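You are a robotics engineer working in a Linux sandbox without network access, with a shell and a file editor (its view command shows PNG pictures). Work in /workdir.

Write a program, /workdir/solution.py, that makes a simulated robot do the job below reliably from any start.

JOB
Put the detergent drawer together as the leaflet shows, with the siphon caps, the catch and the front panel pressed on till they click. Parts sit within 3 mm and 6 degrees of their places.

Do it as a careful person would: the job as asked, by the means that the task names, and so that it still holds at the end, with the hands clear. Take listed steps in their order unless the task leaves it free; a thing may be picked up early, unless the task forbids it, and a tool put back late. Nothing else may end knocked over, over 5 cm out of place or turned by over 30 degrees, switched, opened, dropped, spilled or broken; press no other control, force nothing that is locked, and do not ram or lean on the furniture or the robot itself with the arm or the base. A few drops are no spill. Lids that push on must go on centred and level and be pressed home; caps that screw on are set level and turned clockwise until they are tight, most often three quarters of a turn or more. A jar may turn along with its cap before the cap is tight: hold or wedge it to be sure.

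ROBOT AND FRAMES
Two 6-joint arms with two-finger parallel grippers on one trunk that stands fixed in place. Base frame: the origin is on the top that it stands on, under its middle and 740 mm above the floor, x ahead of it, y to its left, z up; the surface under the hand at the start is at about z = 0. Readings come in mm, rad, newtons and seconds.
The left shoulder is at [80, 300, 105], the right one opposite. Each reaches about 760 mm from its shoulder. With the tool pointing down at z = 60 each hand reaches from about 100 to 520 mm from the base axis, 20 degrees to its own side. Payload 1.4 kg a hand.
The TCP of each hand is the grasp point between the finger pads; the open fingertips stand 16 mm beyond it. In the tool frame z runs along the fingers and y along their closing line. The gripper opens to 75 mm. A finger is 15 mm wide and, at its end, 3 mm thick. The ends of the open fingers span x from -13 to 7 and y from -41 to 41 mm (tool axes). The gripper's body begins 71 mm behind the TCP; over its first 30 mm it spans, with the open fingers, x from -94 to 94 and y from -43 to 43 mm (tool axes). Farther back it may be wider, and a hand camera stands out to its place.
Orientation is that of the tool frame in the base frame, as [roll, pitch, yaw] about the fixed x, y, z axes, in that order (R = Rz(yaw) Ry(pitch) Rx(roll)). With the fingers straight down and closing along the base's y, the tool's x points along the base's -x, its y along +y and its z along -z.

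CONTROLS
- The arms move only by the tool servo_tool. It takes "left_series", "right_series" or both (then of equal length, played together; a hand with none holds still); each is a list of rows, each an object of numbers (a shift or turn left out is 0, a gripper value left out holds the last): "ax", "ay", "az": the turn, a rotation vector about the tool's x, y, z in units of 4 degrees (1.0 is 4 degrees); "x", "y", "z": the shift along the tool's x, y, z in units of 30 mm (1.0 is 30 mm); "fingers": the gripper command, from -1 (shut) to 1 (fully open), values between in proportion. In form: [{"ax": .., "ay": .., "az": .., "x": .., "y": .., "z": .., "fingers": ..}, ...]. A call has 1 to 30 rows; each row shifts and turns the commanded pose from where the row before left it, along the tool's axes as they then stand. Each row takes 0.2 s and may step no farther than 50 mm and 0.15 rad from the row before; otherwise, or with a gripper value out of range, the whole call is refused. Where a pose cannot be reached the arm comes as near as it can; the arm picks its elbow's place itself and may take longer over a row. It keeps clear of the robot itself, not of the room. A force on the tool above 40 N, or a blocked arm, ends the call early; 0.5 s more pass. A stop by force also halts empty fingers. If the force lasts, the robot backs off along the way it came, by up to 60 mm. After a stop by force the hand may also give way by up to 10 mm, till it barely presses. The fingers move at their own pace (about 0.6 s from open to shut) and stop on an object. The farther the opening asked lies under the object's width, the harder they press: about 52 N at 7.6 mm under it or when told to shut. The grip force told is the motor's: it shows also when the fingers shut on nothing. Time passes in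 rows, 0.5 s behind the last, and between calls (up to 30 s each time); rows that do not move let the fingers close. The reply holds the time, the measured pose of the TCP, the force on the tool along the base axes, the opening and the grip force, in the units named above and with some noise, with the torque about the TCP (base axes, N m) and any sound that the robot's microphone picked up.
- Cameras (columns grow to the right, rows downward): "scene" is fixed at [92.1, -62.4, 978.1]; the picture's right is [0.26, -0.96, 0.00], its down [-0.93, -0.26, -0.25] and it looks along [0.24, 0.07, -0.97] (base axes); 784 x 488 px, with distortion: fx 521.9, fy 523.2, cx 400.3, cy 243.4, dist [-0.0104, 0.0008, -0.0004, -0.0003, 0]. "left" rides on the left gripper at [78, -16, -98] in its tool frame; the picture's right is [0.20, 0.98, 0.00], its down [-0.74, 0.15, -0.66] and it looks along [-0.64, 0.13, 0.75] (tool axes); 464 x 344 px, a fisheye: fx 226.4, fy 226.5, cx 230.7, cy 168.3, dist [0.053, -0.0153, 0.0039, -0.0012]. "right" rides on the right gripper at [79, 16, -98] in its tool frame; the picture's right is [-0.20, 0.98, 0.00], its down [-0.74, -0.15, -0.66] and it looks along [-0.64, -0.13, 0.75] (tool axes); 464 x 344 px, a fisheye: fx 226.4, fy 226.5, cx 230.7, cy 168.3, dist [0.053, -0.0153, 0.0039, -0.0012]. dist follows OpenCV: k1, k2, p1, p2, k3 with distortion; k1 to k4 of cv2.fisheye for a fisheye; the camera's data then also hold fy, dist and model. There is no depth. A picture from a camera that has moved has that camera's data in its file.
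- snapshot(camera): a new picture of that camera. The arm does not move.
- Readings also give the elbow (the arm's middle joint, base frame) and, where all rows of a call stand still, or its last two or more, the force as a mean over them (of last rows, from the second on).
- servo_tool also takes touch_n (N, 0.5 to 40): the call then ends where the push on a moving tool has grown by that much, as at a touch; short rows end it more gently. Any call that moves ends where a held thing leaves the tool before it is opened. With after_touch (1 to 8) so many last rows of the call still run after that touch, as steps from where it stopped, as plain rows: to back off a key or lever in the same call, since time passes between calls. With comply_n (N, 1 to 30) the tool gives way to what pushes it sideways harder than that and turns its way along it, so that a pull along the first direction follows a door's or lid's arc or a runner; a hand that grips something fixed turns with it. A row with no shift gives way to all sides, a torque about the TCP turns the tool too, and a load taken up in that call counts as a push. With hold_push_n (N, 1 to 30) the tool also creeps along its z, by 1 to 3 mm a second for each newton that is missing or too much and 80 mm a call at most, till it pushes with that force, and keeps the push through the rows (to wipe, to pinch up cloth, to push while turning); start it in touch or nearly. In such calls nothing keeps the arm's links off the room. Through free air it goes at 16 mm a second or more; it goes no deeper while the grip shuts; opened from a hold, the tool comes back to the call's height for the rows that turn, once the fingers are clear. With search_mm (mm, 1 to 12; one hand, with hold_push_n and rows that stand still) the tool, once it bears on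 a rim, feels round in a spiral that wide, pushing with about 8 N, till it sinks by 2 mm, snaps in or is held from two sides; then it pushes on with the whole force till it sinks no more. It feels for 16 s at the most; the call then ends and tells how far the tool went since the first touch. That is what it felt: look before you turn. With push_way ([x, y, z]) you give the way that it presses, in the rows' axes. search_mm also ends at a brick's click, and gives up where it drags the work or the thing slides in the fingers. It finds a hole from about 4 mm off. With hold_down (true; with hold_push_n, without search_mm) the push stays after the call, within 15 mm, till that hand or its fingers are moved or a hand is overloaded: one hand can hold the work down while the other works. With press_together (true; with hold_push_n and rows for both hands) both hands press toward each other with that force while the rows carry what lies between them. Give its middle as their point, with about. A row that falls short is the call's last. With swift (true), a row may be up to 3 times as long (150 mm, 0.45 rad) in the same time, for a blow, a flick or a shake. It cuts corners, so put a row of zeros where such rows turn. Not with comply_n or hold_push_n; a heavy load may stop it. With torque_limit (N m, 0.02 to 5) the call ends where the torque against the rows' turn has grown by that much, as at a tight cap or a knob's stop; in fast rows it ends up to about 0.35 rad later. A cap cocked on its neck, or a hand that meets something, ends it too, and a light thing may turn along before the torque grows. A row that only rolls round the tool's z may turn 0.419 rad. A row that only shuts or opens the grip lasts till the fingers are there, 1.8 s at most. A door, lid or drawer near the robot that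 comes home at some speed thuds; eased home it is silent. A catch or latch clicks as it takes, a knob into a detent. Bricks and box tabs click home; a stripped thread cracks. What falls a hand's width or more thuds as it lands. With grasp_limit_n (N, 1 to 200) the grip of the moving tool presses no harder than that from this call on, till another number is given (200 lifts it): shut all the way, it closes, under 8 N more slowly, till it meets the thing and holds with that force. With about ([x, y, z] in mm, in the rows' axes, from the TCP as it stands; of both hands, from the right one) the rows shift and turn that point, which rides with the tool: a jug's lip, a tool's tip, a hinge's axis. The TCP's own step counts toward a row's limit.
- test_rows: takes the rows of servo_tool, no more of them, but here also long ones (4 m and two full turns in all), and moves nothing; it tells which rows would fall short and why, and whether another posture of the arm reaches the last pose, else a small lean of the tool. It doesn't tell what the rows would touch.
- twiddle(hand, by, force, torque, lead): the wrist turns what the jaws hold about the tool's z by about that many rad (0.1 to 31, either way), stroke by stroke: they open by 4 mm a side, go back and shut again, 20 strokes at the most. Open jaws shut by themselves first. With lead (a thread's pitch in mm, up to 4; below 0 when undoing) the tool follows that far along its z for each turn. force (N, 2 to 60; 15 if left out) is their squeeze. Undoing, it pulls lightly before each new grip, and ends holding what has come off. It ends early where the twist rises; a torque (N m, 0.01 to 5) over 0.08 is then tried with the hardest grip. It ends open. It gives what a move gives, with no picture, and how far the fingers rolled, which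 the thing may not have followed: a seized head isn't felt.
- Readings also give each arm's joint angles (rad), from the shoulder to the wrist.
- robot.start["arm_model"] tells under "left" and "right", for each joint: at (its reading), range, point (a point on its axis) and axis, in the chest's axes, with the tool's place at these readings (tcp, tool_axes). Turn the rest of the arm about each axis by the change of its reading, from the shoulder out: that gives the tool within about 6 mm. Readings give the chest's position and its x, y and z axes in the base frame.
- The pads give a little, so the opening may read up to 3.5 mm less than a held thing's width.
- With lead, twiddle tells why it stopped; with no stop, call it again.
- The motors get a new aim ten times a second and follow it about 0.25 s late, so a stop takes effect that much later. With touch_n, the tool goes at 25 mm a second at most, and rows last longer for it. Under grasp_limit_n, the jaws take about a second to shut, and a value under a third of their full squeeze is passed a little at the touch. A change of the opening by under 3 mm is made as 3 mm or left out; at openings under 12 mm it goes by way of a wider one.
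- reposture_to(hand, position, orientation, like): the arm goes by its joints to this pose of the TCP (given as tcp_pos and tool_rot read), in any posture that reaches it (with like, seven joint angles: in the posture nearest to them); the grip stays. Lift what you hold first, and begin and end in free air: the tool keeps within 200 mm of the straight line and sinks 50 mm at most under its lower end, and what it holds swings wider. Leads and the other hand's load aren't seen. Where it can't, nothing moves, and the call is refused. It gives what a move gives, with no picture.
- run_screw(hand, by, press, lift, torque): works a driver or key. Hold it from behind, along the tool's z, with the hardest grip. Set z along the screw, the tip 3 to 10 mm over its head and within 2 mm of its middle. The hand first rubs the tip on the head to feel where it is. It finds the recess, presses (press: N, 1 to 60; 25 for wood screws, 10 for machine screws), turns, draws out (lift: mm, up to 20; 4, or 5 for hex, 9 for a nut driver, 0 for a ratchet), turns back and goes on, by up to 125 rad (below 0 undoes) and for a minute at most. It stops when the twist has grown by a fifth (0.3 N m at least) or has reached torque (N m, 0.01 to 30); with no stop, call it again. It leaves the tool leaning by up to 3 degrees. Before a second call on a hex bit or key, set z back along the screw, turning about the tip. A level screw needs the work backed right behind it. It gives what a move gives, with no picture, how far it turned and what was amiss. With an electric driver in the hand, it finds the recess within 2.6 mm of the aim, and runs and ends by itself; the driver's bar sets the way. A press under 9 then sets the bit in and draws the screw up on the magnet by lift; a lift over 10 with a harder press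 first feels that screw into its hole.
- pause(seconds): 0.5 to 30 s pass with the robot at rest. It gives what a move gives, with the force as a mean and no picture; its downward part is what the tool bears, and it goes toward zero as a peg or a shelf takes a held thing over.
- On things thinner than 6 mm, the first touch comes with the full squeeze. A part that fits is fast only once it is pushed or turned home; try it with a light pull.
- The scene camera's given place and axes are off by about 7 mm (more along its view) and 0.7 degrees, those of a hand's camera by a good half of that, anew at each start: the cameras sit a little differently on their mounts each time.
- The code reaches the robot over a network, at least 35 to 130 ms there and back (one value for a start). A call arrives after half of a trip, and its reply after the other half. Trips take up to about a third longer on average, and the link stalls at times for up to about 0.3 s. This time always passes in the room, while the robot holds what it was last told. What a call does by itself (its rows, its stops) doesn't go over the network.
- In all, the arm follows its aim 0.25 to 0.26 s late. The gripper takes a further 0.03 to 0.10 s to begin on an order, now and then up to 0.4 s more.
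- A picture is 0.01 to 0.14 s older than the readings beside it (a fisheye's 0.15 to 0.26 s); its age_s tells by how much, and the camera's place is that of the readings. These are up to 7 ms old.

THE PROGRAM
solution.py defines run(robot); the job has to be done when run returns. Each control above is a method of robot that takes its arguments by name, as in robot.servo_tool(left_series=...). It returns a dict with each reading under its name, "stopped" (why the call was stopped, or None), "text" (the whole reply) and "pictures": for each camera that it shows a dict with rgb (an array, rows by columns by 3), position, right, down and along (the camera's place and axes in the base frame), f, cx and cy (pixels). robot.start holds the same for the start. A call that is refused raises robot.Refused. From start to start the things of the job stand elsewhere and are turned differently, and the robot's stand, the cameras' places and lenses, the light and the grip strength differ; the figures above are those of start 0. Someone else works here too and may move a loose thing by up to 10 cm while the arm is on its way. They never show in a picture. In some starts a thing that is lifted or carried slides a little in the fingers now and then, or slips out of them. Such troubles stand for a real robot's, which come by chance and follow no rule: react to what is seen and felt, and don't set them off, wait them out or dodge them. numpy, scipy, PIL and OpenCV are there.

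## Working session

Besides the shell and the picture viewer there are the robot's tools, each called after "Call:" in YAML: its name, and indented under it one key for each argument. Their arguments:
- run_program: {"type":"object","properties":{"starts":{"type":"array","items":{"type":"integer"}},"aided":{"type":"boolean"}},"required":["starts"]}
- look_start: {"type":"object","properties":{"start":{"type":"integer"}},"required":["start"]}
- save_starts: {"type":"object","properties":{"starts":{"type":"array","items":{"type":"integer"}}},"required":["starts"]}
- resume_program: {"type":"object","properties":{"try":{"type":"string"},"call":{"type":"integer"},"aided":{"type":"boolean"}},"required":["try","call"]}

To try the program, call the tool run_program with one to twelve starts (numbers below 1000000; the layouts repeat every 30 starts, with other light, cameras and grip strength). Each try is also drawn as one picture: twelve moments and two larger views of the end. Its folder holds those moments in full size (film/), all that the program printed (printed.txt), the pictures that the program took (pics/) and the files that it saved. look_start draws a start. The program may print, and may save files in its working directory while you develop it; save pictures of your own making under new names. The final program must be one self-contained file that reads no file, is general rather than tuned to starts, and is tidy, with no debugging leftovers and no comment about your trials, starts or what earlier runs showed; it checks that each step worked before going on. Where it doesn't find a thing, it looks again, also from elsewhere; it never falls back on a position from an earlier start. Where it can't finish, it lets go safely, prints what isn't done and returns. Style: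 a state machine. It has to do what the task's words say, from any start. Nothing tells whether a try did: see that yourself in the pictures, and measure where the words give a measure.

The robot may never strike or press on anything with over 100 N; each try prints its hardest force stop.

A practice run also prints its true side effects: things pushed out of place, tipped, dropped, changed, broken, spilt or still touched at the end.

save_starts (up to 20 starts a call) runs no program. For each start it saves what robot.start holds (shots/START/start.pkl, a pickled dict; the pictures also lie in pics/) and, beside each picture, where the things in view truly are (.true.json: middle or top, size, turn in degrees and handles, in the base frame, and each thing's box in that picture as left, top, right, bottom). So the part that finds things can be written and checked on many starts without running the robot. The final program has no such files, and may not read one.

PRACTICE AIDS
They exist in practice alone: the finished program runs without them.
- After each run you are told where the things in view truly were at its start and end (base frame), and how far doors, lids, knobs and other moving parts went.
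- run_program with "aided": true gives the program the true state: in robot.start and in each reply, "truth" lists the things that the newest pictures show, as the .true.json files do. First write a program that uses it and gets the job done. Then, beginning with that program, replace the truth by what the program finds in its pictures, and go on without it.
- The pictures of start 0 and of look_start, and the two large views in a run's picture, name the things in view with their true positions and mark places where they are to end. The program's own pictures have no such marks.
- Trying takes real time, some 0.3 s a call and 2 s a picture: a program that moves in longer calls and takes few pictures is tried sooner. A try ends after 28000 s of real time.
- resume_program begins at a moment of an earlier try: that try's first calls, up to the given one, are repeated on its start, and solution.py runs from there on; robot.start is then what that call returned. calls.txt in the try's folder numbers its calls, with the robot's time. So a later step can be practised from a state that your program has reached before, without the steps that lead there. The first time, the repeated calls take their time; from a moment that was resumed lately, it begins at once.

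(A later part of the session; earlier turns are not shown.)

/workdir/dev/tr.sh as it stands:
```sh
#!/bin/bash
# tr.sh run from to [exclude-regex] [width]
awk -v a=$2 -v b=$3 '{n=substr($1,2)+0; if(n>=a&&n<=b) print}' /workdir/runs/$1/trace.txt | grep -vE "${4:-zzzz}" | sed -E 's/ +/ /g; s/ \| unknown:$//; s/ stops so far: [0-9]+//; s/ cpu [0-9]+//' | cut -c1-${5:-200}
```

```bash
cd /workdir; sed -n 1,330p src/h_job.py
```

```text
# ---------------------------------------------------------------- the job

class Step:
    """A part, what it goes into, its place there, how high above that it first may bump, and over what way it may."""

    def __init__(self, part, host, home, entry, clicks=False, throat=0):
        self.part, self.host, self.home, self.clicks = part, host, pose(None, home), clicks
        self.entry, self.inside = entry, entry - throat


STEPS = [Step("panel", "drawer", (0, -120.8, 0), RIM, True),
         Step("catch", "drawer", (36.45, 92.2, 34), RIM - 34, True),
         Step("gate", "drawer", (-29.5, 65.3, FLOOR), RIM - FLOOR),
         Step("basket", "drawer", (-29.5, -76.5, FLOOR), RIM - FLOOR),
         Step("bleach cup", "drawer", (36.5, 26.7, FLOOR), RIM - FLOOR),
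         Step("softener cup", "drawer", (36.5, -61.5, FLOOR), RIM - FLOOR),
         Step("first cap", "bleach cup", (0, 0, 4.5), 41.5, True, 13.5),
         Step("second cap", "softener cup", (0, 0, 4.5), 41.5, True, 13.5)]

OVER_OWN_SIDE = np.array([-0.70, -0.25, 1.95, 1.2, 0.7, 1.8])
OVER_MIDDLE = np.array([0.63, 0, 1.4, 1.3, 1.32, 1.45])
ASIDE = PARKED - 0.6 * np.eye(6)[0]
HOVER = 4.0
SPARE = 14.0  # mm that a loose part may slide down its seat alone where the hand can't go all the way
PRESS_IN_GRIP, PRESS_WITH_TIPS, PRESS_LIGHTLY = 26, 35, 12  # N
MOST_PLANS, MOST_TAPS, MOST_PUSHES, MOST_HALTS = 20, 12, 2, 30

# The way of the panel's lower hook: outward, backward and upward from its place, the panel's tilt and its swing. It comes
# down beside the drawer's plate, nudges that from the front, slips in behind it, and takes the drawer along till both fit.
HOOKING = [(12, -4, RIM + HOVER, 8, 0), (12, -4, 33, 8, 0), (12, 2, 33, 8, 0), (1.5, 5, 33, 8, 0), (-7, 9, 33, 8, 2),
           (-9.5, 11, 35, 0, 2.8), (-9.5, 11, 22, 0, 2.8)]


class Job:
    """The state machine: each state is a method that returns the next one."""

    def __init__(self, robot):
        self.world, self.rng = World(robot), np.random.default_rng(0)
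        self.steps, self.undone = list(STEPS), []
        self.step = self.part = self.host = self.arm = self.helper = self.halted = self.interrupted = self.berth = None
        self.plans = self.taps = self.pushes = self.halts = 0

    def run(self):
        state = self.survey
        while state and self.halts < MOST_HALTS + 10:
            try:
                state = state()
            except Exception as trouble:
                print("halted:", trouble)
                self.halted = trouble.arm if isinstance(trouble, Halted) else self.arm or self.world.arms[0]
                self.interrupted, self.halts = state, self.halts + 1
                state = self.recover if self.halts < MOST_HALTS else self.abandon
        for name in self.undone + [step.part for step in self.steps]:
            print("not done:", name)

    # -- moves that the states share

    def travel(self, arm, goal, width=None):
        """Takes an arm to a posture, over all that is in the way; false if there is no way."""
        if not arm.aim_known:
            arm.reset_aim()
        path = route(Room(self.world), arm, goal, OPEN if self.world.load(arm) is None else round(arm.width), self.rng)
        if path is not None:
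            arm.follow(path, width, 6)
        return path is not None

    def park(self, arm):
        """Takes an arm out of the way; true if it has moved."""
        return np.abs(arm.q - ASIDE).max() > 0.1 and self.travel(arm, ASIDE, 0)

    def go_over(self, tool, width):
        """Takes the working hand high above a tool pose; false if there is no way."""
        arm, held = self.arm, self.part.held()
        self.park(arm.other)
        return self.travel(arm, ladder(Room(self.world), arm, tool, width)[-1], None if held else width)

    def descend(self, tool, width):
        """Comes down briskly from high above a tool pose."""
        above = ladder(Room(self.world), self.arm, tool, width)
        self.arm.follow(above[::-2] + above[:1], None if self.part.held() else width, 1)

    def rise(self, arm):
        arm.follow(ladder(Room(self.world), arm, arm.tool.world(), round(arm.width))[1:])

    def shun(self, tool, weight=3):
        """Makes later plans keep away from the posture for a tool pose."""
        self.arm.shunned.append((self.arm.joints_for(tool), weight))

    def view(self, arms, points, distances=(200, 300), judge=lambda rays: rays[:, 2]):
        """Brings the camera of one of these arms to see the points; returns that arm, or None."""
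        room = Room(self.world)
        views = [(cost, q, arm) for arm in arms for cost, q in viewpoints(room, arm, points, distances, self.rng, judge)]
        viewer = next((arm for _, q, arm in sorted(views, key=lambda view: view[0]) if self.travel(arm, q, 0)), None)
        if viewer is None and len(arms) > 1 and any([self.park(arm) for arm in arms]):
            return self.view(arms, points, distances, judge)
        return viewer

    def look_closely(self, thing):
        self.world.look(self.view(self.world.arms, apply(thing.world(), thing.kind.surface)))

    def around(self, point):
        return [t for t in self.world.things.values() if t is self.part or np.linalg.norm((t.middle() - point)[:2]) < 150 + t.kind.shape.radius]

    def come_down(self, goal, height, watched, tolerance, helper=None):
        """Brings the tool to this height over its goal, looking and correcting; false if the goal moves or is missed."""
        arm, first = self.arm, goal()
        run_up = arm.run_up(shifted(first, height * EZ))
        for extra in (2.5 * (arm.gain > 0.7), 0, 0, 0):
            arm.approach(arm.joints_for(shifted(goal(), (height + extra) * EZ)), run_up)
            for camera in (arm, helper) if helper else (arm,):
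                self.world.look(camera, watched)
            if not self.part.known or np.linalg.norm(goal()[:3, 3] - first[:3, 3]) > 12 or self.part.held() and not self.holds():
                return False
            if self.beside(goal()) < tolerance:
                return True
        return self.beside(goal()) < 3

    def beside(self, goal):
        """How far the fingertips, or the foot of what they hold, are from being straight over their goal."""
        corners = self.part.kind.shape.hull.corners
        points = apply(self.part.pose, corners[corners[:, 2] < 1]) if self.part.held() else tip_points(20)[::8]
        return np.linalg.norm((apply(self.arm.tool.world(), points) - apply(goal, points))[:, :2], axis=1).max()

    def glide(self, start, end, pace):
        """Moves the tool along the line between two poses, by so many mm a row."""
        move = offset(inv(start) @ end)
        shares = np.linspace(0, 1, int(np.linalg.norm(move * [1, 1, 1, 120, 120, 120]) / pace) + 2)[1:]
        self.arm.glide(self.arm.joints_for(np.array([start @ nudge(move * share) for share in shares])))

    def sink(self, goal, height, pace):
        """Lowers the tool to this height over its goal; returns the height that it gets to."""
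        self.glide(shifted(goal, self.height_over(goal) * EZ), shifted(goal, height * EZ), pace)
        return self.height_over(goal)

    def height_over(self, goal):
        return apply(self.arm.tool.world(), PAD)[2] - apply(goal, PAD)[2]

    def bear_down(self, point, most):
        """Pushes straight down with this point of the tool, harder and harder up to so many newtons, until it clicks."""
        arm = self.arm
        rest, tool = arm.aim, arm.tool.world()
        per_newton = arm.bending(point, -tool[2, :3]) + 0.1 * (arm.joints_for(shifted(tool, -EZ)) - arm.q)
        force = 0
        while force < most and not arm.clicked:
            force, before = min(max(force + 4.5, 8), most), force
            arm.play([rest + f * per_newton for f in ((before + force) / 2, force)])
        arm.play([rest + f * per_newton for f in np.linspace(force, 0, 4)[1:]])

    def opening(self, tool):
        """The widest useful opening that fits at a tool pose, or None."""
        room, q, place = Room(self.world, self.part), self.arm.joints_for(tool), self.part.world()
        gaps = {width: room.near_gap(self.arm, q, width) for width in np.minimum(self.width + np.array([20, 14, 10, 7]), OPEN)
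                if width < self.width + 8 or not catches(self.part.kind, inv(place) @ tool, width, place[2, :3], 1.5)}
        return next((width for width, gap in gaps.items() if gap > min(max(gaps.values()) - 0.1, 0) and gap > -2), None)

    def holds(self):
        return self.arm.width > max(self.width - 5.5, 0.8)

    def place(self):
        """Where the part is to be left."""
        return self.host.world() @ self.seat if self.final else self.leave.place

    def tool_at_part(self):
        return self.part.world() @ self.grasp

    def tool_at_place(self):
        return self.place() @ inv(self.part.pose)

    def tool_hooking(self, outward, backward, upward, tilt, swing):
        """The tool's pose for a point on the way of the panel's lower hook."""
        hook = pose(None, (72 * self.side, 0, 0))
        moved = pose(about(EZ, -swing * self.side) @ about(EY, tilt * self.side), (outward * self.side, backward, upward))
        return self.place() @ hook @ moved @ inv(hook) @ inv(self.part.pose)

    def room_at(self, tool):
        """Above zero if the arm can have this tool pose with what it holds."""
        arm, q = self.arm, self.arm.joints_for(tool)
        return min(100 * leeway(q), Room(self.world).near_gap(arm, q, round(arm.width)) + 3, own_gap(arm.hand, q) + 3)

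    def can_leave(self):
        """Whether the arm can leave the part at its place. On the table, the planned tool pose serves if need be."""
        if not self.final and self.room_at(self.tool_at_place()) <= 0:
            place = self.leave.place @ self.leave.grasp @ self.part.pose
            self.leave.place = shifted(place, max(-apply(place, self.part.kind.surface)[:, 2].min(), 0) * EZ)
            self.leave.grasp = inv(self.part.pose)
        return self.room_at(shifted(self.tool_at_place(), self.spare * self.final * EZ)) > 0

    def misfit(self):
        """How far the part is beside and above its seat, and by how many degrees it is turned."""
        error = offset(inv(self.host.world() @ self.seat) @ self.part.world())
        return np.linalg.norm(error[:2]), error[2], np.linalg.norm(error[3:5] if self.part.kind is CAP else error[3:]) / DEG

    def drop_into_seat(self):
        """Takes the part to be in its seat, anywhere between its last height and the bottom."""
        half = max(self.misfit()[1], 0) / 2 * (not self.arm.clicked)
        self.part.put(self.host, shifted(self.seat, half * EZ), spread([1.5, 1.5, 1.5 + half], 2))
        self.part.look = 0

    # -- the states

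    def survey(self):
        """Looks over the table from both hands and from above."""
        world = self.world
        for arm in world.arms:
            arm.follow([raised(arm.q, arm.q[1] + 0.25), OVER_OWN_SIDE], 0)
        for camera in (None, *world.arms):
            world.look(camera)
        for arm in world.arms:
            arm.follow([OVER_MIDDLE])
            world.look(arm)
            arm.follow([ASIDE])
        world.look()
        return self.search

    def search(self):
        """Looks from elsewhere for what is missing, and from close by at what has been seen only once."""
        world = self.world
        wanted = [self.part] if self.part else list(world.things.values())
        spots = np.array(grid((420, 160), (-150, 150, -450, 450), [20])) + self.rng.normal(size=(8, 3)) * [30, 30, 0]
        if self.part:
            spots = np.vstack([self.part.middle() * [1, 1, 0] + 20 * EZ] * 2 + [spots])
            spots = spots[np.argsort(np.linalg.norm(spots - spots[0], axis=1))]
            for arm in world.arms:
                self.park(arm)
            world.look()
        for spot in spots:
            for thing in wanted:
                if thing.known and not thing.confirmed:
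                    self.look_closely(thing)
                    thing.known = world.seen(thing)
            if all(thing.known and thing.confirmed for thing in wanted):
                break
            world.look(self.view(world.arms, spot[None], (280, 380)))
        return self.plan if self.part else self.next_step

    def next_step(self):
        if not self.steps:
            return self.finish
        self.step, self.plans = self.steps[0], 0
        self.part, self.host = self.world.things[self.step.part], self.world.things[self.step.host]
        for arm in self.world.arms:
            arm.shunned = []
        return self.plan if self.host.known and (self.host.fitted or self.host is self.world.drawer) else self.give_up

    def give_up(self):
        self.undone.append(self.steps.pop(0).part)
        return self.next_step

    def plan(self):
        """Chooses the arm and the grip, and whether the part has to be set down for a new grip."""
        part = self.part
        if part.known and not part.oriented:
            return self.find_ribs if part.kind is CATCH else self.find_hooks
        self.plans += 1 if part.known else 3
        if self.plans > MOST_PLANS:
            return self.give_up
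        if not part.known:
            return self.search
        for self.spare in (0,) if self.step.clicks else (0, SPARE):
            home = shifted(self.step.home, self.spare * EZ)
            plan = plan_move(self.world, part, self.host.world() @ home, self.host.kind.shape.high[2] - home[2, 3] + 12, self.rng)
            if plan:
                break
        else:
            return self.inspect if part.parent or self.plans % 2 else self.sweep
        self.take, self.leave, self.final = plan
        self.arm, self.grasp, self.width = self.take.arm, self.take.grasp, self.take.width
        self.seat, self.helper = shifted(inv(self.host.world()) @ self.leave.place, -self.spare * EZ), None
        self.taps = self.pushes = 0
        part.turn_over(inv(part.world()) @ self.take.place)
        return self.reach

    def inspect(self):
        """Has a closer look at the part and at what stands round it."""
        self.look_closely(self.part)
        return self.plan

    def sweep(self):
        """Rakes a part that is too hemmed in for a grip out into the open."""
        world, part = self.world, self.part
        plan = plan_sweep(world, part, self.rng)
        if plan is None:
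            return self.inspect
        self.arm, self.grasp, way = plan
        goal = self.tool_at_part
        if self.go_over(goal(), 0):
            self.descend(shifted(goal(), (SWEEP_STROKE + 6) * EZ), 0)
            if self.come_down(goal, SWEEP_STROKE, [part], 2) and self.sink(goal(), 0, 5) < 5:
                self.glide(goal(), shifted(goal(), way - 2 * EZ), 4)
                part.lay(shifted(part.world(), SWEEP * unit(way)), 8, 15, part.perched())
                part.handled = True
            self.rise(self.arm)
        return self.inspect

    def find_ribs(self):
        """Finds out which end of the catch has the ribs."""
        world, part = self.world, self.part
        middle = pose(None, part.kind.shape.middle)
        ways = [middle @ pose(about(EX, angle)) @ inv(middle) for angle in (0, 90, 180, 270)]
        scores, rays_used = np.zeros(4), np.zeros((1, 3))
        for _ in range(4):
            T = part.world()
            lying, along = abs(T[2, 0]) > 0.9, T[:3, 1] if abs(T[2, 1]) < 0.7 else T[:3, 2]
            arm = self.view(world.arms, apply(T, part.kind.surface), (150, 240), lambda rays: (rays @ rays_used.T > 0.985).sum(1)
                            + (5 * rays[:, 2] if lying else 4 * np.abs(rays[:, 2] + 0.65) - 2 * np.abs(rays @ along)))
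            world.look(arm, [part])
            if not part.known:
                return self.plan
            if apart(part.kind, T, part.world()) > 12:
                scores[:] = 0
            if arm and world.seen(part):
                rays_used = np.vstack([rays_used, unit(part.middle() - arm.camera.world()[:3, 3])])
                scores = np.maximum(scores, [ribbing(world.view, part.within(arm.camera)[0] @ way) for way in ways])
            if scores.max() > max(0.8, 2 * np.sort(scores)[-2]):
                break
        else:
            scores += [0.8 * ((part.world() @ way)[2, 2] < -0.9) for way in ways]
        T, perched = part.world() @ ways[scores.argmax()], part.perched()
        if scores.argmax():
            part.lay(T if perched else levelled(part.kind, T, nearest_rest(part.kind, T, part.kind.rests)), 1.5, 2, perched)
        part.oriented = True
        return self.plan

    def find_hooks(self):
        """Finds out which side of the standing panel has the hooks."""
        world, part = self.world, self.part
        rays_used = np.zeros((1, 3))
        for _ in range(4):
            T = part.world()
            arm = self.view(world.arms, apply(T, part.kind.surface), (190, 280),
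```

```bash
cd /workdir; sed -n 330,640p src/h_job.py
```

```text
            arm = self.view(world.arms, apply(T, part.kind.surface), (190, 280),
                            lambda rays: (rays @ rays_used.T > 0.9).sum(1) + 3 * np.abs(np.abs(rays @ T[:3, 1]) - 0.5) + np.abs(rays @ T[:3, 0]))
            world.look(arm, [part])
            if not part.known or part.world()[2, 2] < 0.9:
                return self.plan
            rays_used = np.vstack([rays_used, unit(part.middle() - world.camera.world()[:3, 3])])
            if world.face(part):
                break
        part.oriented = True
        return self.plan

    def reach(self):
        """Goes over the part and makes sure that it is still there."""
        world, part = self.world, self.part
        before = part.world()
        if not self.go_over(before @ self.grasp, OPEN):
            self.shun(before @ self.grasp)
            return self.plan
        world.look(self.arm, self.around(part.middle()))
        if not world.seen(part):
            self.shun(before @ self.grasp, 0.7)
            return self.inspect
        return self.straddle if part.oriented and apart(part.kind, before, part.world()) < 12 else self.plan

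    def straddle(self):
        """Comes down with a finger on either side of the part."""
        world, arm, part, goal = self.world, self.arm, self.part, self.tool_at_part
        width = self.opening(goal())
        if width is None:
            self.shun(goal())
            return self.plan
        self.descend(shifted(goal(), (self.take.stroke + 6) * EZ), width)
        for tolerance in (2.5, 2.5, 4):
            if not (self.come_down(goal, self.take.stroke - 2, [part], 1.6) and part.oriented):
                return self.back_off
            self.sink(goal(), 0.3, 5)
            world.look(arm, [part])
            if 1.2 < self.height_over(goal()) < 6:
                arm.creep(arm.joints_for(shifted(arm.tool.world(), -self.height_over(goal()) * EZ)))
            if abs(self.height_over(goal())) < tolerance and self.beside(goal()) < tolerance:
                return self.grip
            part.unsettle(1, 2)
            self.sink(goal(), self.take.stroke, 8)
        self.shun(goal())
        return self.back_off

    def grip(self):
        """Shuts the fingers on the part and lifts it."""
        arm, width = self.arm, self.arm.width
        arm.fingers(max(self.width - 8, 0))
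        if self.holds() and arm.width < self.width + 3:
            self.world.pinch(self.part, arm, self.grasp)
            self.rise(arm)
            return self.carry
        arm.fingers(width)
        self.shun(self.tool_at_part())
        self.part.unsettle(3, 5)
        return self.back_off

    def back_off(self):
        """Draws the empty hand up and looks at the part anew."""
        self.rise(self.arm)
        self.world.look(self.arm, [self.part])
        return self.plan

    def carry(self):
        """Takes the part over its place, and sees whether it can still be left there."""
        world, arm, part = self.world, self.arm, self.part
        world.look(arm, [part])
        if self.holds() and self.can_leave() and self.go_over(self.tool_at_place(), round(arm.width)):
            before = self.tool_at_place()
            part.unsettle(0.5, 1)
            world.look(arm, self.around(self.place()[:3, 3]))
            if self.final and not world.seen(world.drawer) and not world.seen(self.host):
                world.look(None, [])
            free = self.final or Room(world).gap(apply(self.place(), part.kind.surface), 7) > -1
            if self.holds() and free and self.can_leave():
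                if np.linalg.norm(self.tool_at_place()[:3, 3] - before[:3, 3]) > 15:
                    return self.carry
                return self.watch if self.final else self.set_down
        return self.put_away if self.holds() else self.lose

    def put_away(self):
        """Gives up the place that was planned for the part in the hand, and finds it one on the table."""
        self.shun(self.tool_at_place())
        self.plans, self.final = self.plans + 1, False
        stations = (plan_set_down(self.world, self.arm, self.part, grasp, self.width, self.rng) for grasp in (inv(self.part.pose), self.grasp))
        station = next(filter(None, stations), None)
        if station is None or self.plans > 2 * MOST_PLANS:
            return self.lower_here
        self.leave = station
        return self.carry

    def lower_here(self):
        """Lowers the part onto whatever is below it."""
        arm = self.arm
        gap = Room(self.world).gap(apply(arm.tool.world(), np.vstack([self.world.load(arm), tip_points(OPEN)])), 2)
        self.sink(shifted(arm.tool.world(), -gap * EZ), 0, 5)
        return self.release

    def set_down(self):
        """Stands or lays the part on the table."""
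        self.descend(shifted(self.tool_at_place(), 20 * EZ), round(self.arm.width))
        self.come_down(self.tool_at_place, 9, [self.part], 3)
        if not self.holds():
            return self.lose
        self.sink(self.tool_at_place(), -2, 2.5)
        return self.release

    def watch(self):
        """Comes down near the seat, and has the other hand's camera watch from the side."""
        world, arm, part = self.world, self.arm, self.part
        self.descend(shifted(self.tool_at_place(), (self.step.entry + 16) * EZ), round(arm.width))
        own = unit((part.middle() - arm.camera.world()[:3, 3]) * [1, 1, 0])
        points = apply(shifted(part.world(), -12 * EZ), part.kind.surface)
        self.helper = self.view([arm.other], points, (200, 330), lambda rays: 2 * (rays @ own) ** 2 + 2 * (rays[:, 2] + 0.6) ** 2)
        if self.helper:
            world.look(self.helper, [part, self.host])
        return self.hook if part.kind is PANEL else self.enter

    def enter(self):
        """Lines the part up and tries its seat lightly; each time a little farther off the aim."""
        aside = about(EZ, 137.5 * self.taps)[:, 0] * 0.55 * np.sqrt(max(self.taps - 1, 0))

        def goal():
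            return shifted(self.tool_at_place(), aside)

        if not self.come_down(goal, self.step.entry + HOVER, [self.part, self.host], 0.9, self.helper):
            return self.start_over
        if self.sink(goal(), self.step.inside - 8, 2.5) < self.step.inside - 2.2:
            return self.lower
        self.taps += 1
        self.world.drawer.unsettle(0.5, 0.3)
        self.part.unsettle(0.3, 0.7)
        return self.enter if self.taps < MOST_TAPS else self.start_over

    def hook(self):
        """Hooks the panel over one end of the drawer's plate, levels it over the other end, and draws the drawer back."""
        world, arm, drawer, rooms = self.world, self.arm, self.world.drawer, {}
        self.taps += 3
        self.berth = drawer.world() if self.berth is None else self.berth
        for self.side in (1, -1):
            low = self.tool_hooking(*HOOKING[1])
            corner = apply(low @ self.part.pose, grid([85 * self.side], (-20, 10), [0]))
            rooms[self.side] = min(self.room_at(low), Room(world, drawer).gap(corner, 7), 10) + self.rng.random()
        self.side = max(rooms, key=rooms.get)
        self.glide(arm.tool.world(), shifted(self.tool_hooking(*HOOKING[0]), 10 * EZ), 8)
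        if not self.come_down(lambda: self.tool_hooking(*HOOKING[0]), 0, [self.part], 1.5, self.helper):
            return self.start_over
        way = [self.tool_hooking(*point) for point in HOOKING]
        for start, end in zip(way, way[1:]):
            self.glide(start, end, 2.5)
            if self.height_over(way[1]) > 9:
                return self.start_over
        hooked = self.height_over(way[-1]) < 6
        if hooked:
            if self.room_at(self.berth @ inv(drawer.pose) @ self.tool_at_place()) > 0:
                drawer.pose = self.berth
            self.glide(way[-1], self.tool_hooking(0, 0, 18, 0, 0), 3)
        else:
            drawer.pose = drawer.pose @ nudge([-7 * self.side, 9, 0, 0, 0, 0])
        drawer.unsettle(4, 2)
        world.look(arm, [self.part])
        return self.lower if hooked else self.start_over

    def start_over(self):
        """Lifts the part clear of its seat for another try."""
        if not self.holds():
            return self.lose
        self.taps += 1
        self.world.drawer.unsettle(2, 1)
        self.part.unsettle(1, 2)
        self.rise(self.arm)
        return self.carry if self.taps < MOST_TAPS else self.put_away

    def lower(self):
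        """Slides the part down its seat."""
        tool = self.arm.tool.world()
        height = self.sink(shifted(tool, -self.height_over(self.tool_at_place()) * EZ), self.spare or -3, 3)
        if not self.holds() or height > self.spare + min(12, self.step.entry / 3):
            self.taps += 2
            return self.start_over
        return self.press if self.step.clicks else self.release

    def press(self):
        """Presses the part home, no harder than the grip holds."""
        self.bear_down(PAD, PRESS_IN_GRIP)
        return self.release

    def release(self):
        """Lets go and draws the hand up."""
        world, arm, part = self.world, self.arm, self.part
        arm.relax()
        if self.final:
            world.drawer.unsettle(1.5, 0.7)
            world.look(arm, [part])
            self.drop_into_seat()
        else:
            part.lay(levelled(part.kind, part.world(), nearest_rest(part.kind, part.world(), part.kind.rests)), 3, 4)
        tool, place = arm.tool.world(), part.world()
        arm.fingers(self.opening(tool) or self.width + 8)
        if not self.final and catches(part.kind, inv(place) @ tool, arm.width, place[2, :3], 2):
            self.glide(tool, tool @ pose(None, -12 * EZ), 4)
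        self.rise(arm)
        world.drawer.unsettle(0.5, 0.3)
        world.look(arm, [part])
        return self.check if self.final else self.plan

    def check(self):
        """Sees whether the part sits where it belongs; what has clicked does."""
        world, part, camera = self.world, self.part, self.helper
        if self.arm.clicked and self.step.clicks:
            return self.accept
        rays_used = np.zeros((1, 3))
        for _ in range(3):
            camera = camera or self.view(world.arms, apply(part.world(), part.kind.surface), (170, 280),
                                         lambda rays: (rays @ rays_used.T > 0.85).sum(1) + 3 * np.abs(rays[:, 2] + 0.6))
            world.look(camera, [part])
            rays_used, camera = np.vstack([rays_used, unit(part.middle() - world.camera.world()[:3, 3])]), None
            beside, above, turned = self.misfit()
            lined_up = part.look > 0 and beside < 3.5 and turned < 5.5
            if lined_up and abs(above) < 2.5 and world.belief.cov[part.rows, part.rows][2, 2] < 1.2:
                break
        if not part.look:
            return self.lose
        if lined_up and (2.5 < above < 14 or self.step.clicks and above < 14) and self.pushes < MOST_PUSHES:
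            return self.push
        if not lined_up or above > 2.5:
            return self.plan
        if self.step.clicks:
            print("no click was heard from the", part.name)
        return self.accept

    def push(self):
        """Pushes on the part's top with shut fingers."""
        world, part = self.world, self.part
        self.pushes += 1
        plan = plan_push(world, part)
        if plan is None:
            return self.check
        self.arm, self.grasp, tip = plan
        self.arm.clicked, self.helper, goal = False, None, self.tool_at_part
        if self.go_over(goal(), 0):
            self.descend(shifted(goal(), 16 * EZ), 0)
            if self.come_down(goal, 7, [part], 1.5):
                self.sink(goal(), -2, 2.5)
                self.bear_down(tip, PRESS_WITH_TIPS if self.step.clicks else PRESS_LIGHTLY)
                self.arm.relax()
                self.drop_into_seat()
            self.rise(self.arm)
            world.drawer.unsettle(0.5, 0.3)
        return self.check

    def accept(self):
        """The step is done."""
        self.part.put(self.host, self.seat, spread([0.7, 0.7, 0.3], [0.4, 0.4, 1]))
        self.part.fitted = True
        self.steps.pop(0)
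        return self.next_step

    def lose(self):
        """The part has left the fingers, or isn't where it was left."""
        part = self.part
        over_seat = part.held() and self.final and self.misfit()[0] < 5 and self.misfit()[1] < self.step.entry
        if over_seat:
            self.drop_into_seat()
        else:
            part.move_to(None)
            part.known = False
        self.rise(self.arm)
        return self.check if over_seat else self.search

    def recover(self):
        """After a halt: gets clear, with the part unless it is in place, and avoids that posture from now on."""
        arm, part = self.halted, self.part
        arm.shunned.append((arm.q, 3))
        if part and part.parent is arm.tool:
            placing = self.interrupted in (self.lower, self.press, self.release, self.set_down, self.lower_here)
            if self.holds() and placing and (arm.clicked or self.height_over(self.tool_at_place()) < 6):
                return self.release
            self.taps += 2
            return self.start_over
        if arm.squeeze > 10 and arm.width > 1.5:
            arm.fingers(arm.width + 8)
        self.rise(arm)
        if not part or not self.steps:
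            return self.search if self.steps else self.finish
        if part.held():
            return self.start_over
        return self.check if part.parent is self.host and self.interrupted not in (self.reach, self.straddle, self.grip) else self.inspect

    def abandon(self):
        """After too many halts: leaves the remaining steps, and has the part in the hand put away."""
        self.undone += [step.part for step in self.steps[1:]]
        del self.steps[1:]
        self.plans, self.taps, self.pushes = max(self.plans, MOST_PLANS), MOST_TAPS, MOST_PUSHES
        return self.recover

    def finish(self):
        for arm in self.world.arms:
            self.park(arm)


def run(robot):
    Job(robot).run()
```

```bash
cd /workdir; cat dev/rw.py dev/rl.py dev/gates.py dev/t.sh; cat dev/trace.py dev/guard.py dev/drops.py
```

```text
"a World restored from a run's belief dump before picture n"
from lib import *
from rl import load
def restore(C,B,n,W=None):
    class R:
        start=C[0][2]
        def snapshot(s,camera): return C[s.n][2]
    if W is None: W=World(R())
    W.robot.n=n; _,k,d=B[n]; c=d['cov']; W.belief.cov=c.copy() if len(c)==STATES else np.insert(np.insert(c,[48]*6,0,0),[48]*6,0,1); W.overhead.pose=d['overhead']; W.looks=d['looks']
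    for a,(q,e,w,t,c) in zip(W.arms,d['arms']): a.q,a.errors,a.width,a.tool.pose,a.camera.pose=q,e.copy(),w,t,c
    par={**W.things,**{a.hand:a.tool for a in W.arms}}
    for name,(v,p) in d['things'].items(): vars(W.things[name]).update({k:x for k,x in v.items() if k!='rows'}); W.things[name].parent=par.get(p)
    if 'guise' in d: W.guise.pose,W.guise.parent=d['guise'][0],par.get(d['guise'][1])
    else:
        for t in W.things.values():
            if t.held(): W.guise.put(t,np.eye(4),misjudgement(t.kind.shape,t.within(t.parent.parent.camera)[0]))
    arm=next((a for a in W.arms if a.hand==k['arm']),None); only=k['only'] and [W.things[x] for x in k['only']]
    return W,arm,only
def setview(W,C,n,arm):
    W.view=View(list(C[n][2]['pictures'].values())[0]); W.camera=arm.camera if arm else W.overhead
"reading a run's log"
import pickle,glob
def load(run):
    f=open(glob.glob('/workdir/runs/'+run+'*/log.pkl')[0] if '/' not in run else run,'rb'); out=[]
    while True:
        try: out.append(pickle.load(f))
        except Exception: break
    calls=[c for c in out if c[0]!='belief']; beliefs={c[1]['n']:c for c in out if c[0]=='belief'}
    return calls,beliefs
from rw import *
N={156:131,157:240,158:172,159:178,160:190,161:348,162:342,164:308,165:231,167:126}
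for s in map(int,sys.argv[1:]):
    C,B=load('022_start%d'%s); W=None; out=[]
    for n in [n for n in sorted(B) if n>=N[s]][:7]:
        W,arm,only=restore(C,B,n,W)
        for t in W.things.values(): t.confirmed=True
        g=W.gate; g.known=False; g.move_to(None); t0=time.time(); W.look(arm,[W.stand,g])
        x=[x for x in C[n][2].get('truth',[]) if x['name']=='liquid gate']; d=[x for x in C[n][2].get('truth',[]) if x['name']=='detergent drawer']
        bias=W.drawer.middle()-d[0]['centre'] if d else 0
        o='%d%s '%(n,'h' if arm else 's')
        if not x: o+='(hidden)'
        if g.known:
            T=g.world(); o+='%s %.2f'%('slot x%.0f'%g.pose[0,3] if g.parent else 'free',g.score)
            if x: o+=' d%.0f t%.0f/%.0f'%(np.linalg.norm(g.middle()-bias-x[0]['centre']),np.degrees(np.arccos(np.clip(T[2,2],-1,1))),x[0]['tilt'])
        else: o+='?'
        out.append(o)
    print(s,' | '.join(out),flush=True); del C,B
#!/bin/bash
# t.sh run from to [exclude]: short trace
dev/tr.sh $1 $2 $3 "${4:-look|truth}" 400 | sed -E 's/ sd \[[^]]*\]//; s/ lead \[[^]]*\]//; s/ inhand $//; s/^\[([0-9]+) [0-9]+s\]/\1/; s/servo //; s/ rows / /; s/; the commanded.*//; s/, the hardest at.*//; s/, / /g; s/\[ /[/g' | cut -c1-${5:-170}


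# ---- development only: tracing
import pickle as _pk, time as _tm, os as _os
_os.makedirs('ov', exist_ok=True)
_LOG = open('log.pkl', 'wb'); _FULL = open('trace.txt', 'w'); _N = [0, 0.0, _tm.process_time()]
np.set_printoptions(linewidth=200, suppress=True, precision=2)
def say(*a, loud=False):
    line = '[%d %.0fs] ' % (_N[0], _N[1]) + ' '.join(str(x) for x in a); _FULL.write(line + '\n'); _FULL.flush()
    if loud: print(line)
def six(v): return np.r_[v[:3], v[3:] / DEG].round(2)
class _Logged:
    def __init__(s, robot): s._r = robot; s.start, s.Refused = robot.start, robot.Refused; _pk.dump(('start', {}, robot.start), _LOG)
    def __getattr__(s, name):
        def call(**k):
            r = getattr(s._r, name)(**k); _N[0] += 1; _N[1] = r.get('time_s', _N[1]); _pk.dump((name, k, r), _LOG); _LOG.flush()
            if name == 'snapshot': _truth[:] = r.get('truth', [])
            else:
                extra = [l for l in r['text'].splitlines() if not l.startswith(('time_s', 'left', 'right', 'chest'))]
                h = k.get('hand') or ('left' if 'left_series' in k else 'right')
                say('   ', name[:5], h[0], len(k.get(h + '_series', [])), 'rows', r[h + '_tcp_pos'], 'F', r[h + '_contact_force'], 'w', r[h + '_gripper_width'], r[h + '_finger_force'], r['stopped'] or '', *extra)
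            return r
        return call
def _overlay(W, z=2):
    v = W.view; im = cv2.resize(v.rgb[:, :, ::-1], None, fx=z, fy=z, interpolation=cv2.INTER_CUBIC); back = inv(W.camera.world())
    for t in W.known():
        if W.seen(t) or t in _tried:
            try: o = Outline(v, t.kind.shape, t.kind.colour, back @ t.world(), t.world()[2, :3], [(a, back @ b, c) for a, b, c in W.screens(t, t.world())])
            except Exception: continue
            for u in o.uv: cv2.circle(im, tuple(int(a) for a in ((u + .5) * z - .5) * 16), 10, (0, 255, 0) if W.seen(t) else (0, 0, 255), -1, cv2.LINE_AA, 4)
    im = im[::-1, ::-1].copy() if v.fisheye else im
    cv2.putText(im, '%d' % _N[0], (5, 25), 0, 0.9, (0, 255, 255), 2); return im
_tried, _notes, _truth, _DONE = [], [], [], []
def _wrap(cls, name, after):
    inner = getattr(cls, name)
    def outer(self, *a, **k):
        r = inner(self, *a, **k); after(self, r, *a, **k); return r
    outer.__name__ = name; setattr(cls, name, outer)
_NAMES = {'drawer':'detergent drawer','leaflet':'detergent drawer leaflet','panel':'drawer front panel','basket':'tablet basket','catch':'release catch','gate':'liquid gate','first cap':'siphon cap','second cap':'siphon cap'}
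def _versus(t):
    c = [x for x in _truth if x['name'] == _NAMES.get(t.name, t.name)]
    if not c or t.kind is LEAFLET: return ''
    m = t.middle(); x = min(c, key=lambda x: np.linalg.norm(m - x['centre'])); T = t.world()
    return '%s(%.0f %.0f %.0f t%.0f/%.0f y%.0f/%.0f)' % (t.name.split()[0], *(m - x['centre']), np.arccos(np.clip(T[2, 2], -1, 1)) / DEG, x['tilt'], np.arctan2(T[1, 0], T[0, 0]) / DEG, x['yaw'])
def _dump(W):
    names = {id(t): n for n, t in W.things.items()}; names.update({id(a.tool): a.hand for a in W.arms})
    return dict(guise=(W.guise.pose, names.get(id(W.guise.parent))), cov=W.belief.cov.copy(), overhead=W.overhead.pose, arms=[(a.q, a.errors.copy(), a.width, a.tool.pose, a.camera.pose) for a in W.arms],
                things={n: ({k: v for k, v in vars(t).items() if k not in ('belief', 'parent', 'kind')}, names.get(id(t.parent))) for n, t in W.things.items()}, looks=W.looks)
_look0 = World.look
def _look1(W, arm=None, only=None):
    _pk.dump(('belief', dict(arm=arm and arm.hand, only=only and [t.name for t in only], n=_N[0] + 1), _dump(W)), _LOG); return _look0(W, arm, only)
World.look = _look1
def _looked(W, r, arm=None, only=None):
    say('  look', arm.hand if arm else 'scene', ' '.join(_notes), ' '.join('%s:MISS(%.2f)' % (t.name, t.score) for t in set(_tried) if not W.seen(t)), '| unknown:', *[t.name for t in W.things.values() if not t.known])
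    if _truth: say('    vs truth', *[_versus(t) for t in W.things.values() if W.seen(t) or t in _tried])
    if OVERLAYS and hasattr(W, "view") and W.looks: cv2.imwrite('ov/%04d.jpg' % _N[0], _overlay(W))
    del _tried[:], _notes[:]
OVERLAYS = globals().get('OVERLAYS', False)
_wrap(World, 'look', _looked)
_wrap(World, 'follow', lambda W, r, t: r or _tried.append(t))
_wrap(World, 'fuse', lambda W, r, s, f, c, sh, su: _notes.append('%s:%.2f/%.0f%%%s' % (getattr(f.parent if f is W.guise else f, 'name', 'fingers').split()[0], s.score, 100 * s.seen, '' if r else '!REJ')))
def _off(J, r, goal):
    T = J.arm.tool.world(); pt = apply(J.part.pose, [0, 0, 0]) if J.part.held() else PAD
    sl = J.part.within(J.host)[1] if J.part.held() else J.arm.tool.within(J.part)[1]
    say('  off %.2f' % r, (apply(T, pt) - apply(goal, pt)).round(2), (turn_of(T[:3, :3] @ goal[:3, :3].T) / DEG).round(2), 'sd', six(np.sqrt(np.diag(sl @ J.world.belief.cov @ sl.T))), 'lead', (J.arm.lead * 1000).round(), 'inhand', six(offset(J.part.pose @ J.grasp)) if J.part.held() else '')
_wrap(Job, 'beside', _off)
def _seat(J): return ('vs seat', six(offset(inv(J.place()) @ J.part.world()))) if J.part.held() else ()
_wrap(Job, 'sink', lambda J, r, g, h, p: say('  sink to %.1f got %.1f' % (h, r)))
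_wrap(Job, 'glide', lambda J, r, a, b, p: say('  glide short by', (apply(b, PAD) - apply(J.arm.tool.world(), PAD)).round(1), *_seat(J)))
_wrap(World, 'face', lambda W, r, t: say('  face', r, _versus(t)))
_rib0 = ribbing
def ribbing(view, T):
    r = _rib0(view, T); say('  ribbing %.2f' % r); return r
_wrap(Job, 'travel', lambda J, r, arm, *a: r or say('  NO ROUTE', arm.hand, loud=True))
_KINDS = {n: v for n, v in list(globals().items()) if isinstance(v, Kind)}
class _Saver(_pk.Pickler):
    def persistent_id(s, o):
        if isinstance(o, _Logged): return 'robot'
        if isinstance(o, View) or getattr(o, '__name__', '') == '<lambda>': return 'none'
        if isinstance(o, Kind): return next(n for n, v in _KINDS.items() if v is o)
        if isinstance(o, Step): return 'step:' + o.part
        if isinstance(o, type) and globals().get(o.__name__) is o: return o.__name__
class _Loader(_pk.Unpickler):
    def persistent_load(s, n): return s.robot if n == 'robot' else None if n == 'none' else next(x for x in _ALL if x.part == n[5:]) if n.startswith('step:') else globals()[n]
def load_job(path, robot):
    l = _Loader(open(path, 'rb')); l.robot = robot; return l.load()
_ALL = globals().get('_ALL', STEPS)
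_os.makedirs('jobs', exist_ok=True)
def _state(name):
    inner = getattr(Job, name)
    def outer(J):
        _Saver(open('jobs/%d_%s.pkl' % (_N[0], name), 'wb')).dump(J)
        say(name, J.part.name if J.part else '', 'cpu %.0f' % (_tm.process_time() - _N[2]), loud=name in ('recover', 'inspect', 'give_up', 'finish', 'lose', 'put_away', 'lower_here', 'push', 'abandon', 'sweep') or name == 'search' and J.part)
        try: r = inner(J)
        except Exception as e:
            if not isinstance(e, Halted): import traceback; say('BUG', traceback.format_exc(), loud=True)
            raise
        if name == 'plan' and r.__name__ == 'reach':
            tl = lambda st: '%+d' % round(np.degrees(np.arccos(-(st.place @ st.grasp)[2, 2])) * np.sign((st.place @ st.grasp)[2, 0] + 1e-9))
            say('plan', J.part.name, J.arm.hand, 'w', J.take.width, 'pad', apply(J.take.grasp, PAD).round(), tl(J.take), tl(J.leave), J.part.middle().round(), 'final' if J.final else J.leave.place[:3, 3].round())
        if name == 'watch' and not J.helper: say('  nohelper')
        if name == 'accept': _DONE.append('%s:%d/%d' % (J.part.name.split()[0], J.plans, J.taps))
        if name == 'check': say('checked', J.part.name, 'taps', J.taps, six(offset(inv(J.seat) @ J.part.pose)), 'sd', six(np.sqrt(np.diag(J.world.belief.cov)[J.part.rows])), 'click' * J.arm.clicked, r.__name__, loud=r.__name__ in ('plan', 'lose'))
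        return r
    outer.__name__ = name; setattr(Job, name, outer)
for _n, _f in list(vars(Job).items()):
    if callable(_f) and _f.__code__.co_argcount == 1 and _n not in ('run', 'holds', 'place', 'tool_at_place', 'tool_at_part', 'can_leave', 'misfit', 'drop_into_seat') and _f.__name__ == _n and _f.__code__.co_name != 'outer' and _f.__code__.co_firstlineno >= Job.survey.__code__.co_firstlineno * (Job.survey.__code__.co_name != 'outer'): _state(_n)
_plain_run = run
_JOB = []
_wrap(Job, '__init__', lambda J, r, robot: _JOB.append(J))
def run(robot):
    try: _run(robot)
    finally: say('plans/taps', *_DONE, loud=True)
    _JOB[0].world.look()
def _run(robot):
    if 'RESUME' not in globals(): return _plain_run(_Logged(robot))
    folder, n, state = RESUME; _N[0] = n
    J = load_job('/workdir/runs/%s/jobs/%d_%s.pkl' % (folder, n, state), _Logged(robot))
    _JOB.append(J); J.survey = globals().get('resumed', lambda J: lambda: getattr(J, state))(J); J.run()


# ---- development only: watchdog
import faulthandler as _fh, time as _time, sys as _sys
_inner_run = run
class _Guarded:
    def __init__(s, robot, limit):
        s._r, s._end = robot, _time.time() + limit
        s.start, s.Refused = robot.start, robot.Refused
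    def __getattr__(s, name):
        def call(**k):
            if _time.time() > s._end: raise SystemExit('watchdog: whole run too long')
            _fh.dump_traceback_later(400, exit=True, file=_sys.__stderr__)
            r = getattr(s._r, name)(**k)
            _fh.dump_traceback_later(150, exit=True, file=_sys.__stderr__)
            return r
        return call
def run(robot):
    _fh.dump_traceback_later(150, exit=True, file=_sys.__stderr__)
    try: _inner_run(_Guarded(robot, globals().get('LIMIT', 600)))
    finally: _fh.cancel_dump_traceback_later()
# ---- development only: deliberate drops, to practise the recovery
_DROPS = {}
_init0 = Job.__init__
def _init1(J, robot):
    _init0(J, robot)
    r = np.random.default_rng(int(robot.start['pictures']['scene']['rgb'].sum()))
    for n, p in DROP_CHANCE.items():
        if r.random() < p: _DROPS[n] = ('lift' if r.random() < 0.7 else 'carry', r.uniform(0.3, 1))
    print('drops', _DROPS)
Job.__init__ = _init1
def _let_go(J, arm):
    how = _DROPS.pop(J.part.name); say('DROP', J.part.name, how[0], J.part.middle().round(), loud=True)
    arm.send([grip_row(min(J.width + 16, 75)), {}, {}, {}]); arm.fingers(max(J.width - 8, 0))
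    raise Halted(arm, 'dropped on purpose')
_follow0 = Drive.follow
def _follow1(arm, path, width=None, still=3):
    J = _JOB[0] if _JOB else None
    if J and J.part and J.part.parent is arm.tool and J.part.name in _DROPS:
        how, share = _DROPS[J.part.name]
        far = np.linalg.norm((arm.tool_at(np.array(path[-1]))[:3, 3] - arm.tool.world()[:3, 3])[:2]) > 60
        if how == 'lift':
            _follow0(arm, path[:max(2, int(len(path) * share + 0.5))], width, 1); _let_go(J, arm)
        elif far:
            P = np.array([arm.q] + list(path)); d = np.r_[0, np.cumsum(np.linalg.norm(np.diff(P, axis=0), axis=1) + 1e-9)]
            s = d[-1] * (share - 0.15); k = np.searchsorted(d, s)
            _follow0(arm, list(P[1:k]) + [P[k - 1] + (P[k] - P[k - 1]) * (s - d[k - 1]) / (d[k] - d[k - 1])], width, 1); _let_go(J, arm)
    return _follow0(arm, path, width, still)
Drive.follow = _follow1
```

```bash
cd /workdir; ls runs | tail -15; dev/t.sh 023_start174 300 345 '' 210 | head -120
```

```text
022_start165
022_start166
022_start167
023_start168
023_start169
023_start170
023_start171
023_start172
023_start173
023_start174
023_start175
023_start176
023_start177
023_start178
023_start179
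300 r 3 [284.5 137.8 70.4] F [0.2 -2.4 -1.2] w 55.1 55.5 
301 r 2 [284.7 137.9 70.4] F [-0.4 -5.9 -0.9] w 75.1 0.1 
302 r 10 [285.7 139.0 127.2] F [0.2 -8.3 -2.6] w 75.1 0.0 
303 plan softener cup
303 plan softener cup left w 50 pad [0. 26. 57.] +60 -30 [301. 160. 38.] final
303 reach softener cup
304 r 29 [272.0 -443.8 389.8] F [3.1 1.4 4.9] w 0.0 43.0 
305 l 26 [299.7 189.5 146.3] F [0.0 0.9 2.2] w 74.3 0.1 
306 straddle softener cup
307 l 6 [302.7 185.9 108.4] F [0.1 -0.1 1.9] w 69.5 0.2 
308 l 8 [302.7 186.3 100.7] F [-0.5 1.3 3.1] w 69.5 0.0 
309 off 1.86 [-1.73 0.15 26.18] [-0.19 0.85 -0.22]
310 l 8 [303.5 186.0 101.6] F [0.0 0.3 2.6] w 69.5 0.0 
311 off 0.83 [-0.68 -0. 27.06] [-0.12 0.34 0.09]
312 l 7 [304.5 185.5 74.6] F [0.9 1.2 3.5] w 69.5 0.1 
312 glide short by [-0.4 0.5 0.3]
312 sink to 0.3 got -0.0
313 off 0.63 [0.08 -0.59 0.3 ] [-0.15 0.39 -0.01]
313 grip softener cup
314 l 2 [304.6 185.5 74.2] F [-0.6 -0.2 4.0] w 49.1 56.1 
315 l 13 [306.5 185.1 173.5] F [1.3 0.8 -3.2] w 49.1 55.7 
315 carry softener cup
317 l 27 [217.7 -51.6 144.5] F [-0.3 4.0 -2.6] w 49.1 56.2 
318 watch softener cup
319 l 6 [220.1 -47.8 123.5] F [0.8 -7.6 1.8] w 49.1 55.8 
320 r 27 [329.6 -149.3 150.0] F [0.0 -0.3 2.8] w 0.0 42.8 
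321 enter softener cup
322 l 8 [218.3 -47.1 109.8] F [0.8 2.3 1.3] w 49.1 55.7 
324 off 4.25 [-1.89 3.59 43.54] [0.93 0.57 0.25] inhand [0.31 -0.16 -0.64 -0.3 -0.24 0.11]
325 l 8 [218.9 -49.7 113.1] F [-0.2 0.2 2.9] w 49.1 56.1 
327 off 1.86 [-0.25 -1.64 48.02] [-0.78 -0.05 0.27] inhand [0.38 -0.19 -0.73 -0.29 -0.2 -0.01]
328 l 8 [219.4 -49.5 111.1] F [0.7 1.5 1.1] w 49.1 55.4 
330 off 1.99 [0.7 -1.72 46.6 ] [-0.49 -0.15 0.17] inhand [0.42 -0.18 -0.77 -0.26 -0.19 -0.12]
331 l 8 [218.1 -49.4 111.8] F [1.1 0.0 1.7] w 49.1 55.1 
333 off 2.35 [-0.83 -2.06 47.3 ] [-0.32 0.11 0.16] inhand [0.45 -0.18 -0.8 -0.24 -0.19 -0.2 ]
333 off 2.35 [-0.83 -2.06 47.3 ] [-0.32 0.11 0.16] inhand [0.45 -0.18 -0.8 -0.24 -0.19 -0.2 ]
334 l 8 [218.3 -48.2 108.4] F [0.0 -2.8 10.9] w 49.1 55.5 
334 glide short by [0.6 0.6 -10.1] vs seat [-0.81 0.46 44.24 -0.4 0.05 -0.71]
334 sink to 34.0 got 44.1
334 enter softener cup
335 l 9 [219.1 -47.9 111.1] F [1.3 0.8 2.0] w 49.1 55.5 
337 off 1.19 [0.52 -1.04 47.01] [-0.19 -0.06 0.03] inhand [0.57 -0.19 -0.89 -0.19 -0.07 -0.46]
338 l 8 [218.2 -47.8 110.7] F [0.6 0.4 3.2] w 49.1 55.4 
340 off 2.32 [-0.33 -2. 45.83] [-0.24 0.12 0.38] inhand [0.56 -0.19 -0.95 -0.18 0.04 -0.59]
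341 l 8 [218.7 -46.5 110.1] F [0.7 0.3 2.6] w 49.1 55.4 
343 off 2.03 [0.28 -1.58 45.61] [-0.2 0.19 0.6 ] inhand [0.54 -0.21 -0.97 -0.17 0.07 -0.64]
344 l 8 [219.1 -44.4 107.5] F [-0.1 2.6 1.9] w 49.1 55.3 
```

```bash
cd /workdir; grep -E '^\[(29[0-9]|30[0-9]|31[0-9]|32[0-9]|33[0-9]|34[0-9]) ' runs/023_start174/trace.txt | grep -E 'look|truth' | cut -c1-230 | head -70; ls runs/023_start174/ov | sed -n '150,175p' | tr '\n' ' '
```

```text
[290 502s]   look right softener:0.95/100%  | unknown:
[290 502s]     vs truth softener(14 7 0 t90/90 y-127/-169)
[293 507s]   look right softener:0.96/90%  | unknown:
[293 507s]     vs truth softener(14 7 1 t88/87 y-22/-17)
[295 513s]   look right drawer:0.71/39% softener:0.89/90% basket:0.84/38% bleach:0.68/67% gate:0.69/57%  | unknown:
[295 513s]     vs truth drawer(8 10 -1 t0/0 y-83/-85) softener(2 10 1 t90/91 y1/-1) bleach(9 11 -1 t0/0 y-83/-85) basket(7 8 -0 t0/0 y-83/-85) gate(7 12 -1 t0/0 y97/-85)
[298 518s]   look right drawer:0.50/32% softener:0.86/90%  | unknown:
[298 518s]     vs truth drawer(8 10 -1 t0/0 y-83/-85) softener(-0 12 1 t90/91 y0/-2)
[303 525s]   look right drawer:0.64/41% softener:0.94/63%  | unknown:
[303 525s]     vs truth drawer(8 10 -1 t0/0 y-83/-85) softener(0 11 0 t90/90 y1/-2)
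[306 538s]   look left drawer:0.88/71% panel:0.60/69% softener:0.84/86% gate:0.81/63% basket:0.89/66% bleach:0.92/78%  | unknown:
[306 538s]     vs truth drawer(8 10 -1 t0/0 y-83/-85) panel(8 6 -0 t0/0 y-83/-85) softener(3 10 0 t90/90 y-180/-2) bleach(9 11 -1 t0/0 y-83/-85) basket(7 8 -0 t0/0 y-84/-85) gate(8 12 -1 t0/0 y97/-85)
[309 542s]   look left drawer:0.89/67% softener:0.84/99%  | unknown:
[309 542s]     vs truth drawer(8 10 -1 t0/0 y-83/-85) softener(3 10 0 t90/90 y-180/-2)
[311 544s]   look left drawer:0.89/69% softener:0.83/99%  | unknown:
[311 544s]     vs truth drawer(8 10 -1 t0/0 y-83/-85) softener(3 10 0 t90/90 y-180/-2)
[313 546s]   look left drawer:0.91/51% softener:0.77/100%  | unknown:
[313 546s]     vs truth drawer(8 10 -1 t0/0 y-83/-85) softener(3 10 -0 t90/90 y-180/-2)
[316 552s]   look left drawer:0.87/54% softener:0.77/93%  | unknown:
[316 552s]     vs truth drawer(8 10 -1 t0/0 y-83/-85) softener(3 10 0 t90/90 y180/-2)
[318 558s]   look left drawer:0.85/23% panel:0.88/76% softener:0.69/93% basket:0.85/60%  | unknown:
[318 558s]     vs truth drawer(8 10 -1 t0/0 y-83/-85) panel(8 6 -0 t0/0 y-83/-85) softener(10 8 -1 t2/1 y96/-85) basket(7 8 -0 t0/0 y-84/-85)
[321 566s]   look right softener:0.68/69% drawer:MISS(0.44) | unknown:
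[321 566s]     vs truth drawer(8 10 -1 t0/0 y-83/-85) softener(10 8 1 t1/1 y97/-85)
[323 572s]   look left softener:0.65/83%  | unknown:
[323 572s]     vs truth softener(8 7 -0 t1/1 y97/-85)
[324 572s]   look right softener:0.68/69% drawer:MISS(0.44) | unknown:
[324 572s]     vs truth drawer(8 10 -1 t0/0 y-83/-85) softener(10 7 -0 t1/1 y97/-85)
[326 579s]   look left softener:0.69/85%  | unknown:
[326 579s]     vs truth softener(9 8 0 t0/0 y97/-85)
[327 579s]   look right softener:0.67/69% drawer:MISS(0.44) | unknown:
[327 579s]     vs truth drawer(8 10 -1 t0/0 y-83/-85) softener(10 7 1 t1/0 y97/-85)
[329 586s]   look left softener:0.70/85%  | unknown:
[329 586s]     vs truth softener(10 6 2 t0/0 y97/-85)
[330 586s]   look right softener:0.63/69% drawer:MISS(0.43) | unknown:
[330 586s]     vs truth drawer(8 10 -1 t0/0 y-83/-85) softener(11 6 3 t0/1 y97/-85)
[332 593s]   look left softener:0.68/85%  | unknown:
[332 593s]     vs truth softener(10 6 2 t0/1 y97/-85)
[333 593s]   look right softener:0.64/70% drawer:MISS(0.45) | unknown:
[333 593s]     vs truth drawer(8 10 -1 t0/0 y-83/-85) softener(10 5 3 t0/1 y97/-85)
[336 601s]   look left softener:0.67/85%  | unknown:
[336 601s]     vs truth softener(10 5 1 t0/1 y97/-86)
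[337 601s]   look right softener:0.64/70% drawer:MISS(0.41) | unknown:
[337 601s]     vs truth drawer(8 10 -1 t0/0 y-83/-85) softener(11 4 1 t0/1 y97/-86)
[339 608s]   look left softener:0.68/84%  | unknown:
[339 608s]     vs truth softener(11 4 2 t0/1 y97/-86)
[340 608s]   look right drawer:0.46/39% softener:0.62/69%  | unknown:
[340 608s]     vs truth drawer(8 10 -1 t0/0 y-84/-85) softener(11 4 1 t0/1 y97/-86)
[342 610s]   look left softener:0.67/84%  | unknown:
[342 610s]     vs truth softener(10 4 1 t0/1 y97/-86)
[343 610s]   look right drawer:0.46/38% softener:0.62/69%  | unknown:
[343 610s]     vs truth drawer(8 10 -1 t0/0 y-84/-85) softener(10 4 1 t0/1 y97/-86)
[345 613s]   look left softener:0.67/84%  | unknown:
[345 613s]     vs truth softener(10 3 1 t1/2 y96/-86)
[346 613s]   look right softener:0.70/63% drawer:MISS(0.45) | unknown:
[346 613s]     vs truth drawer(8 10 -1 t0/0 y-84/-85) softener(9 4 0 t1/2 y96/-86)
[349 621s]   look left softener:0.66/85%  | unknown:
[349 621s]     vs truth softener(10 5 1 t0/1 y96/-87)
0357.jpg 0359.jpg 0360.jpg 0363.jpg 0364.jpg 0366.jpg 0367.jpg 0369.jpg 0370.jpg 0372.jpg 0373.jpg 0376.jpg 0377.jpg 0379.jpg 0380.jpg 0382.jpg 0383.jpg 0385.jpg 0386.jpg 0389.jpg 0390.jpg 0392.jpg 0393.jpg 0396.jpg 0397.jpg 0400.jpg 
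```

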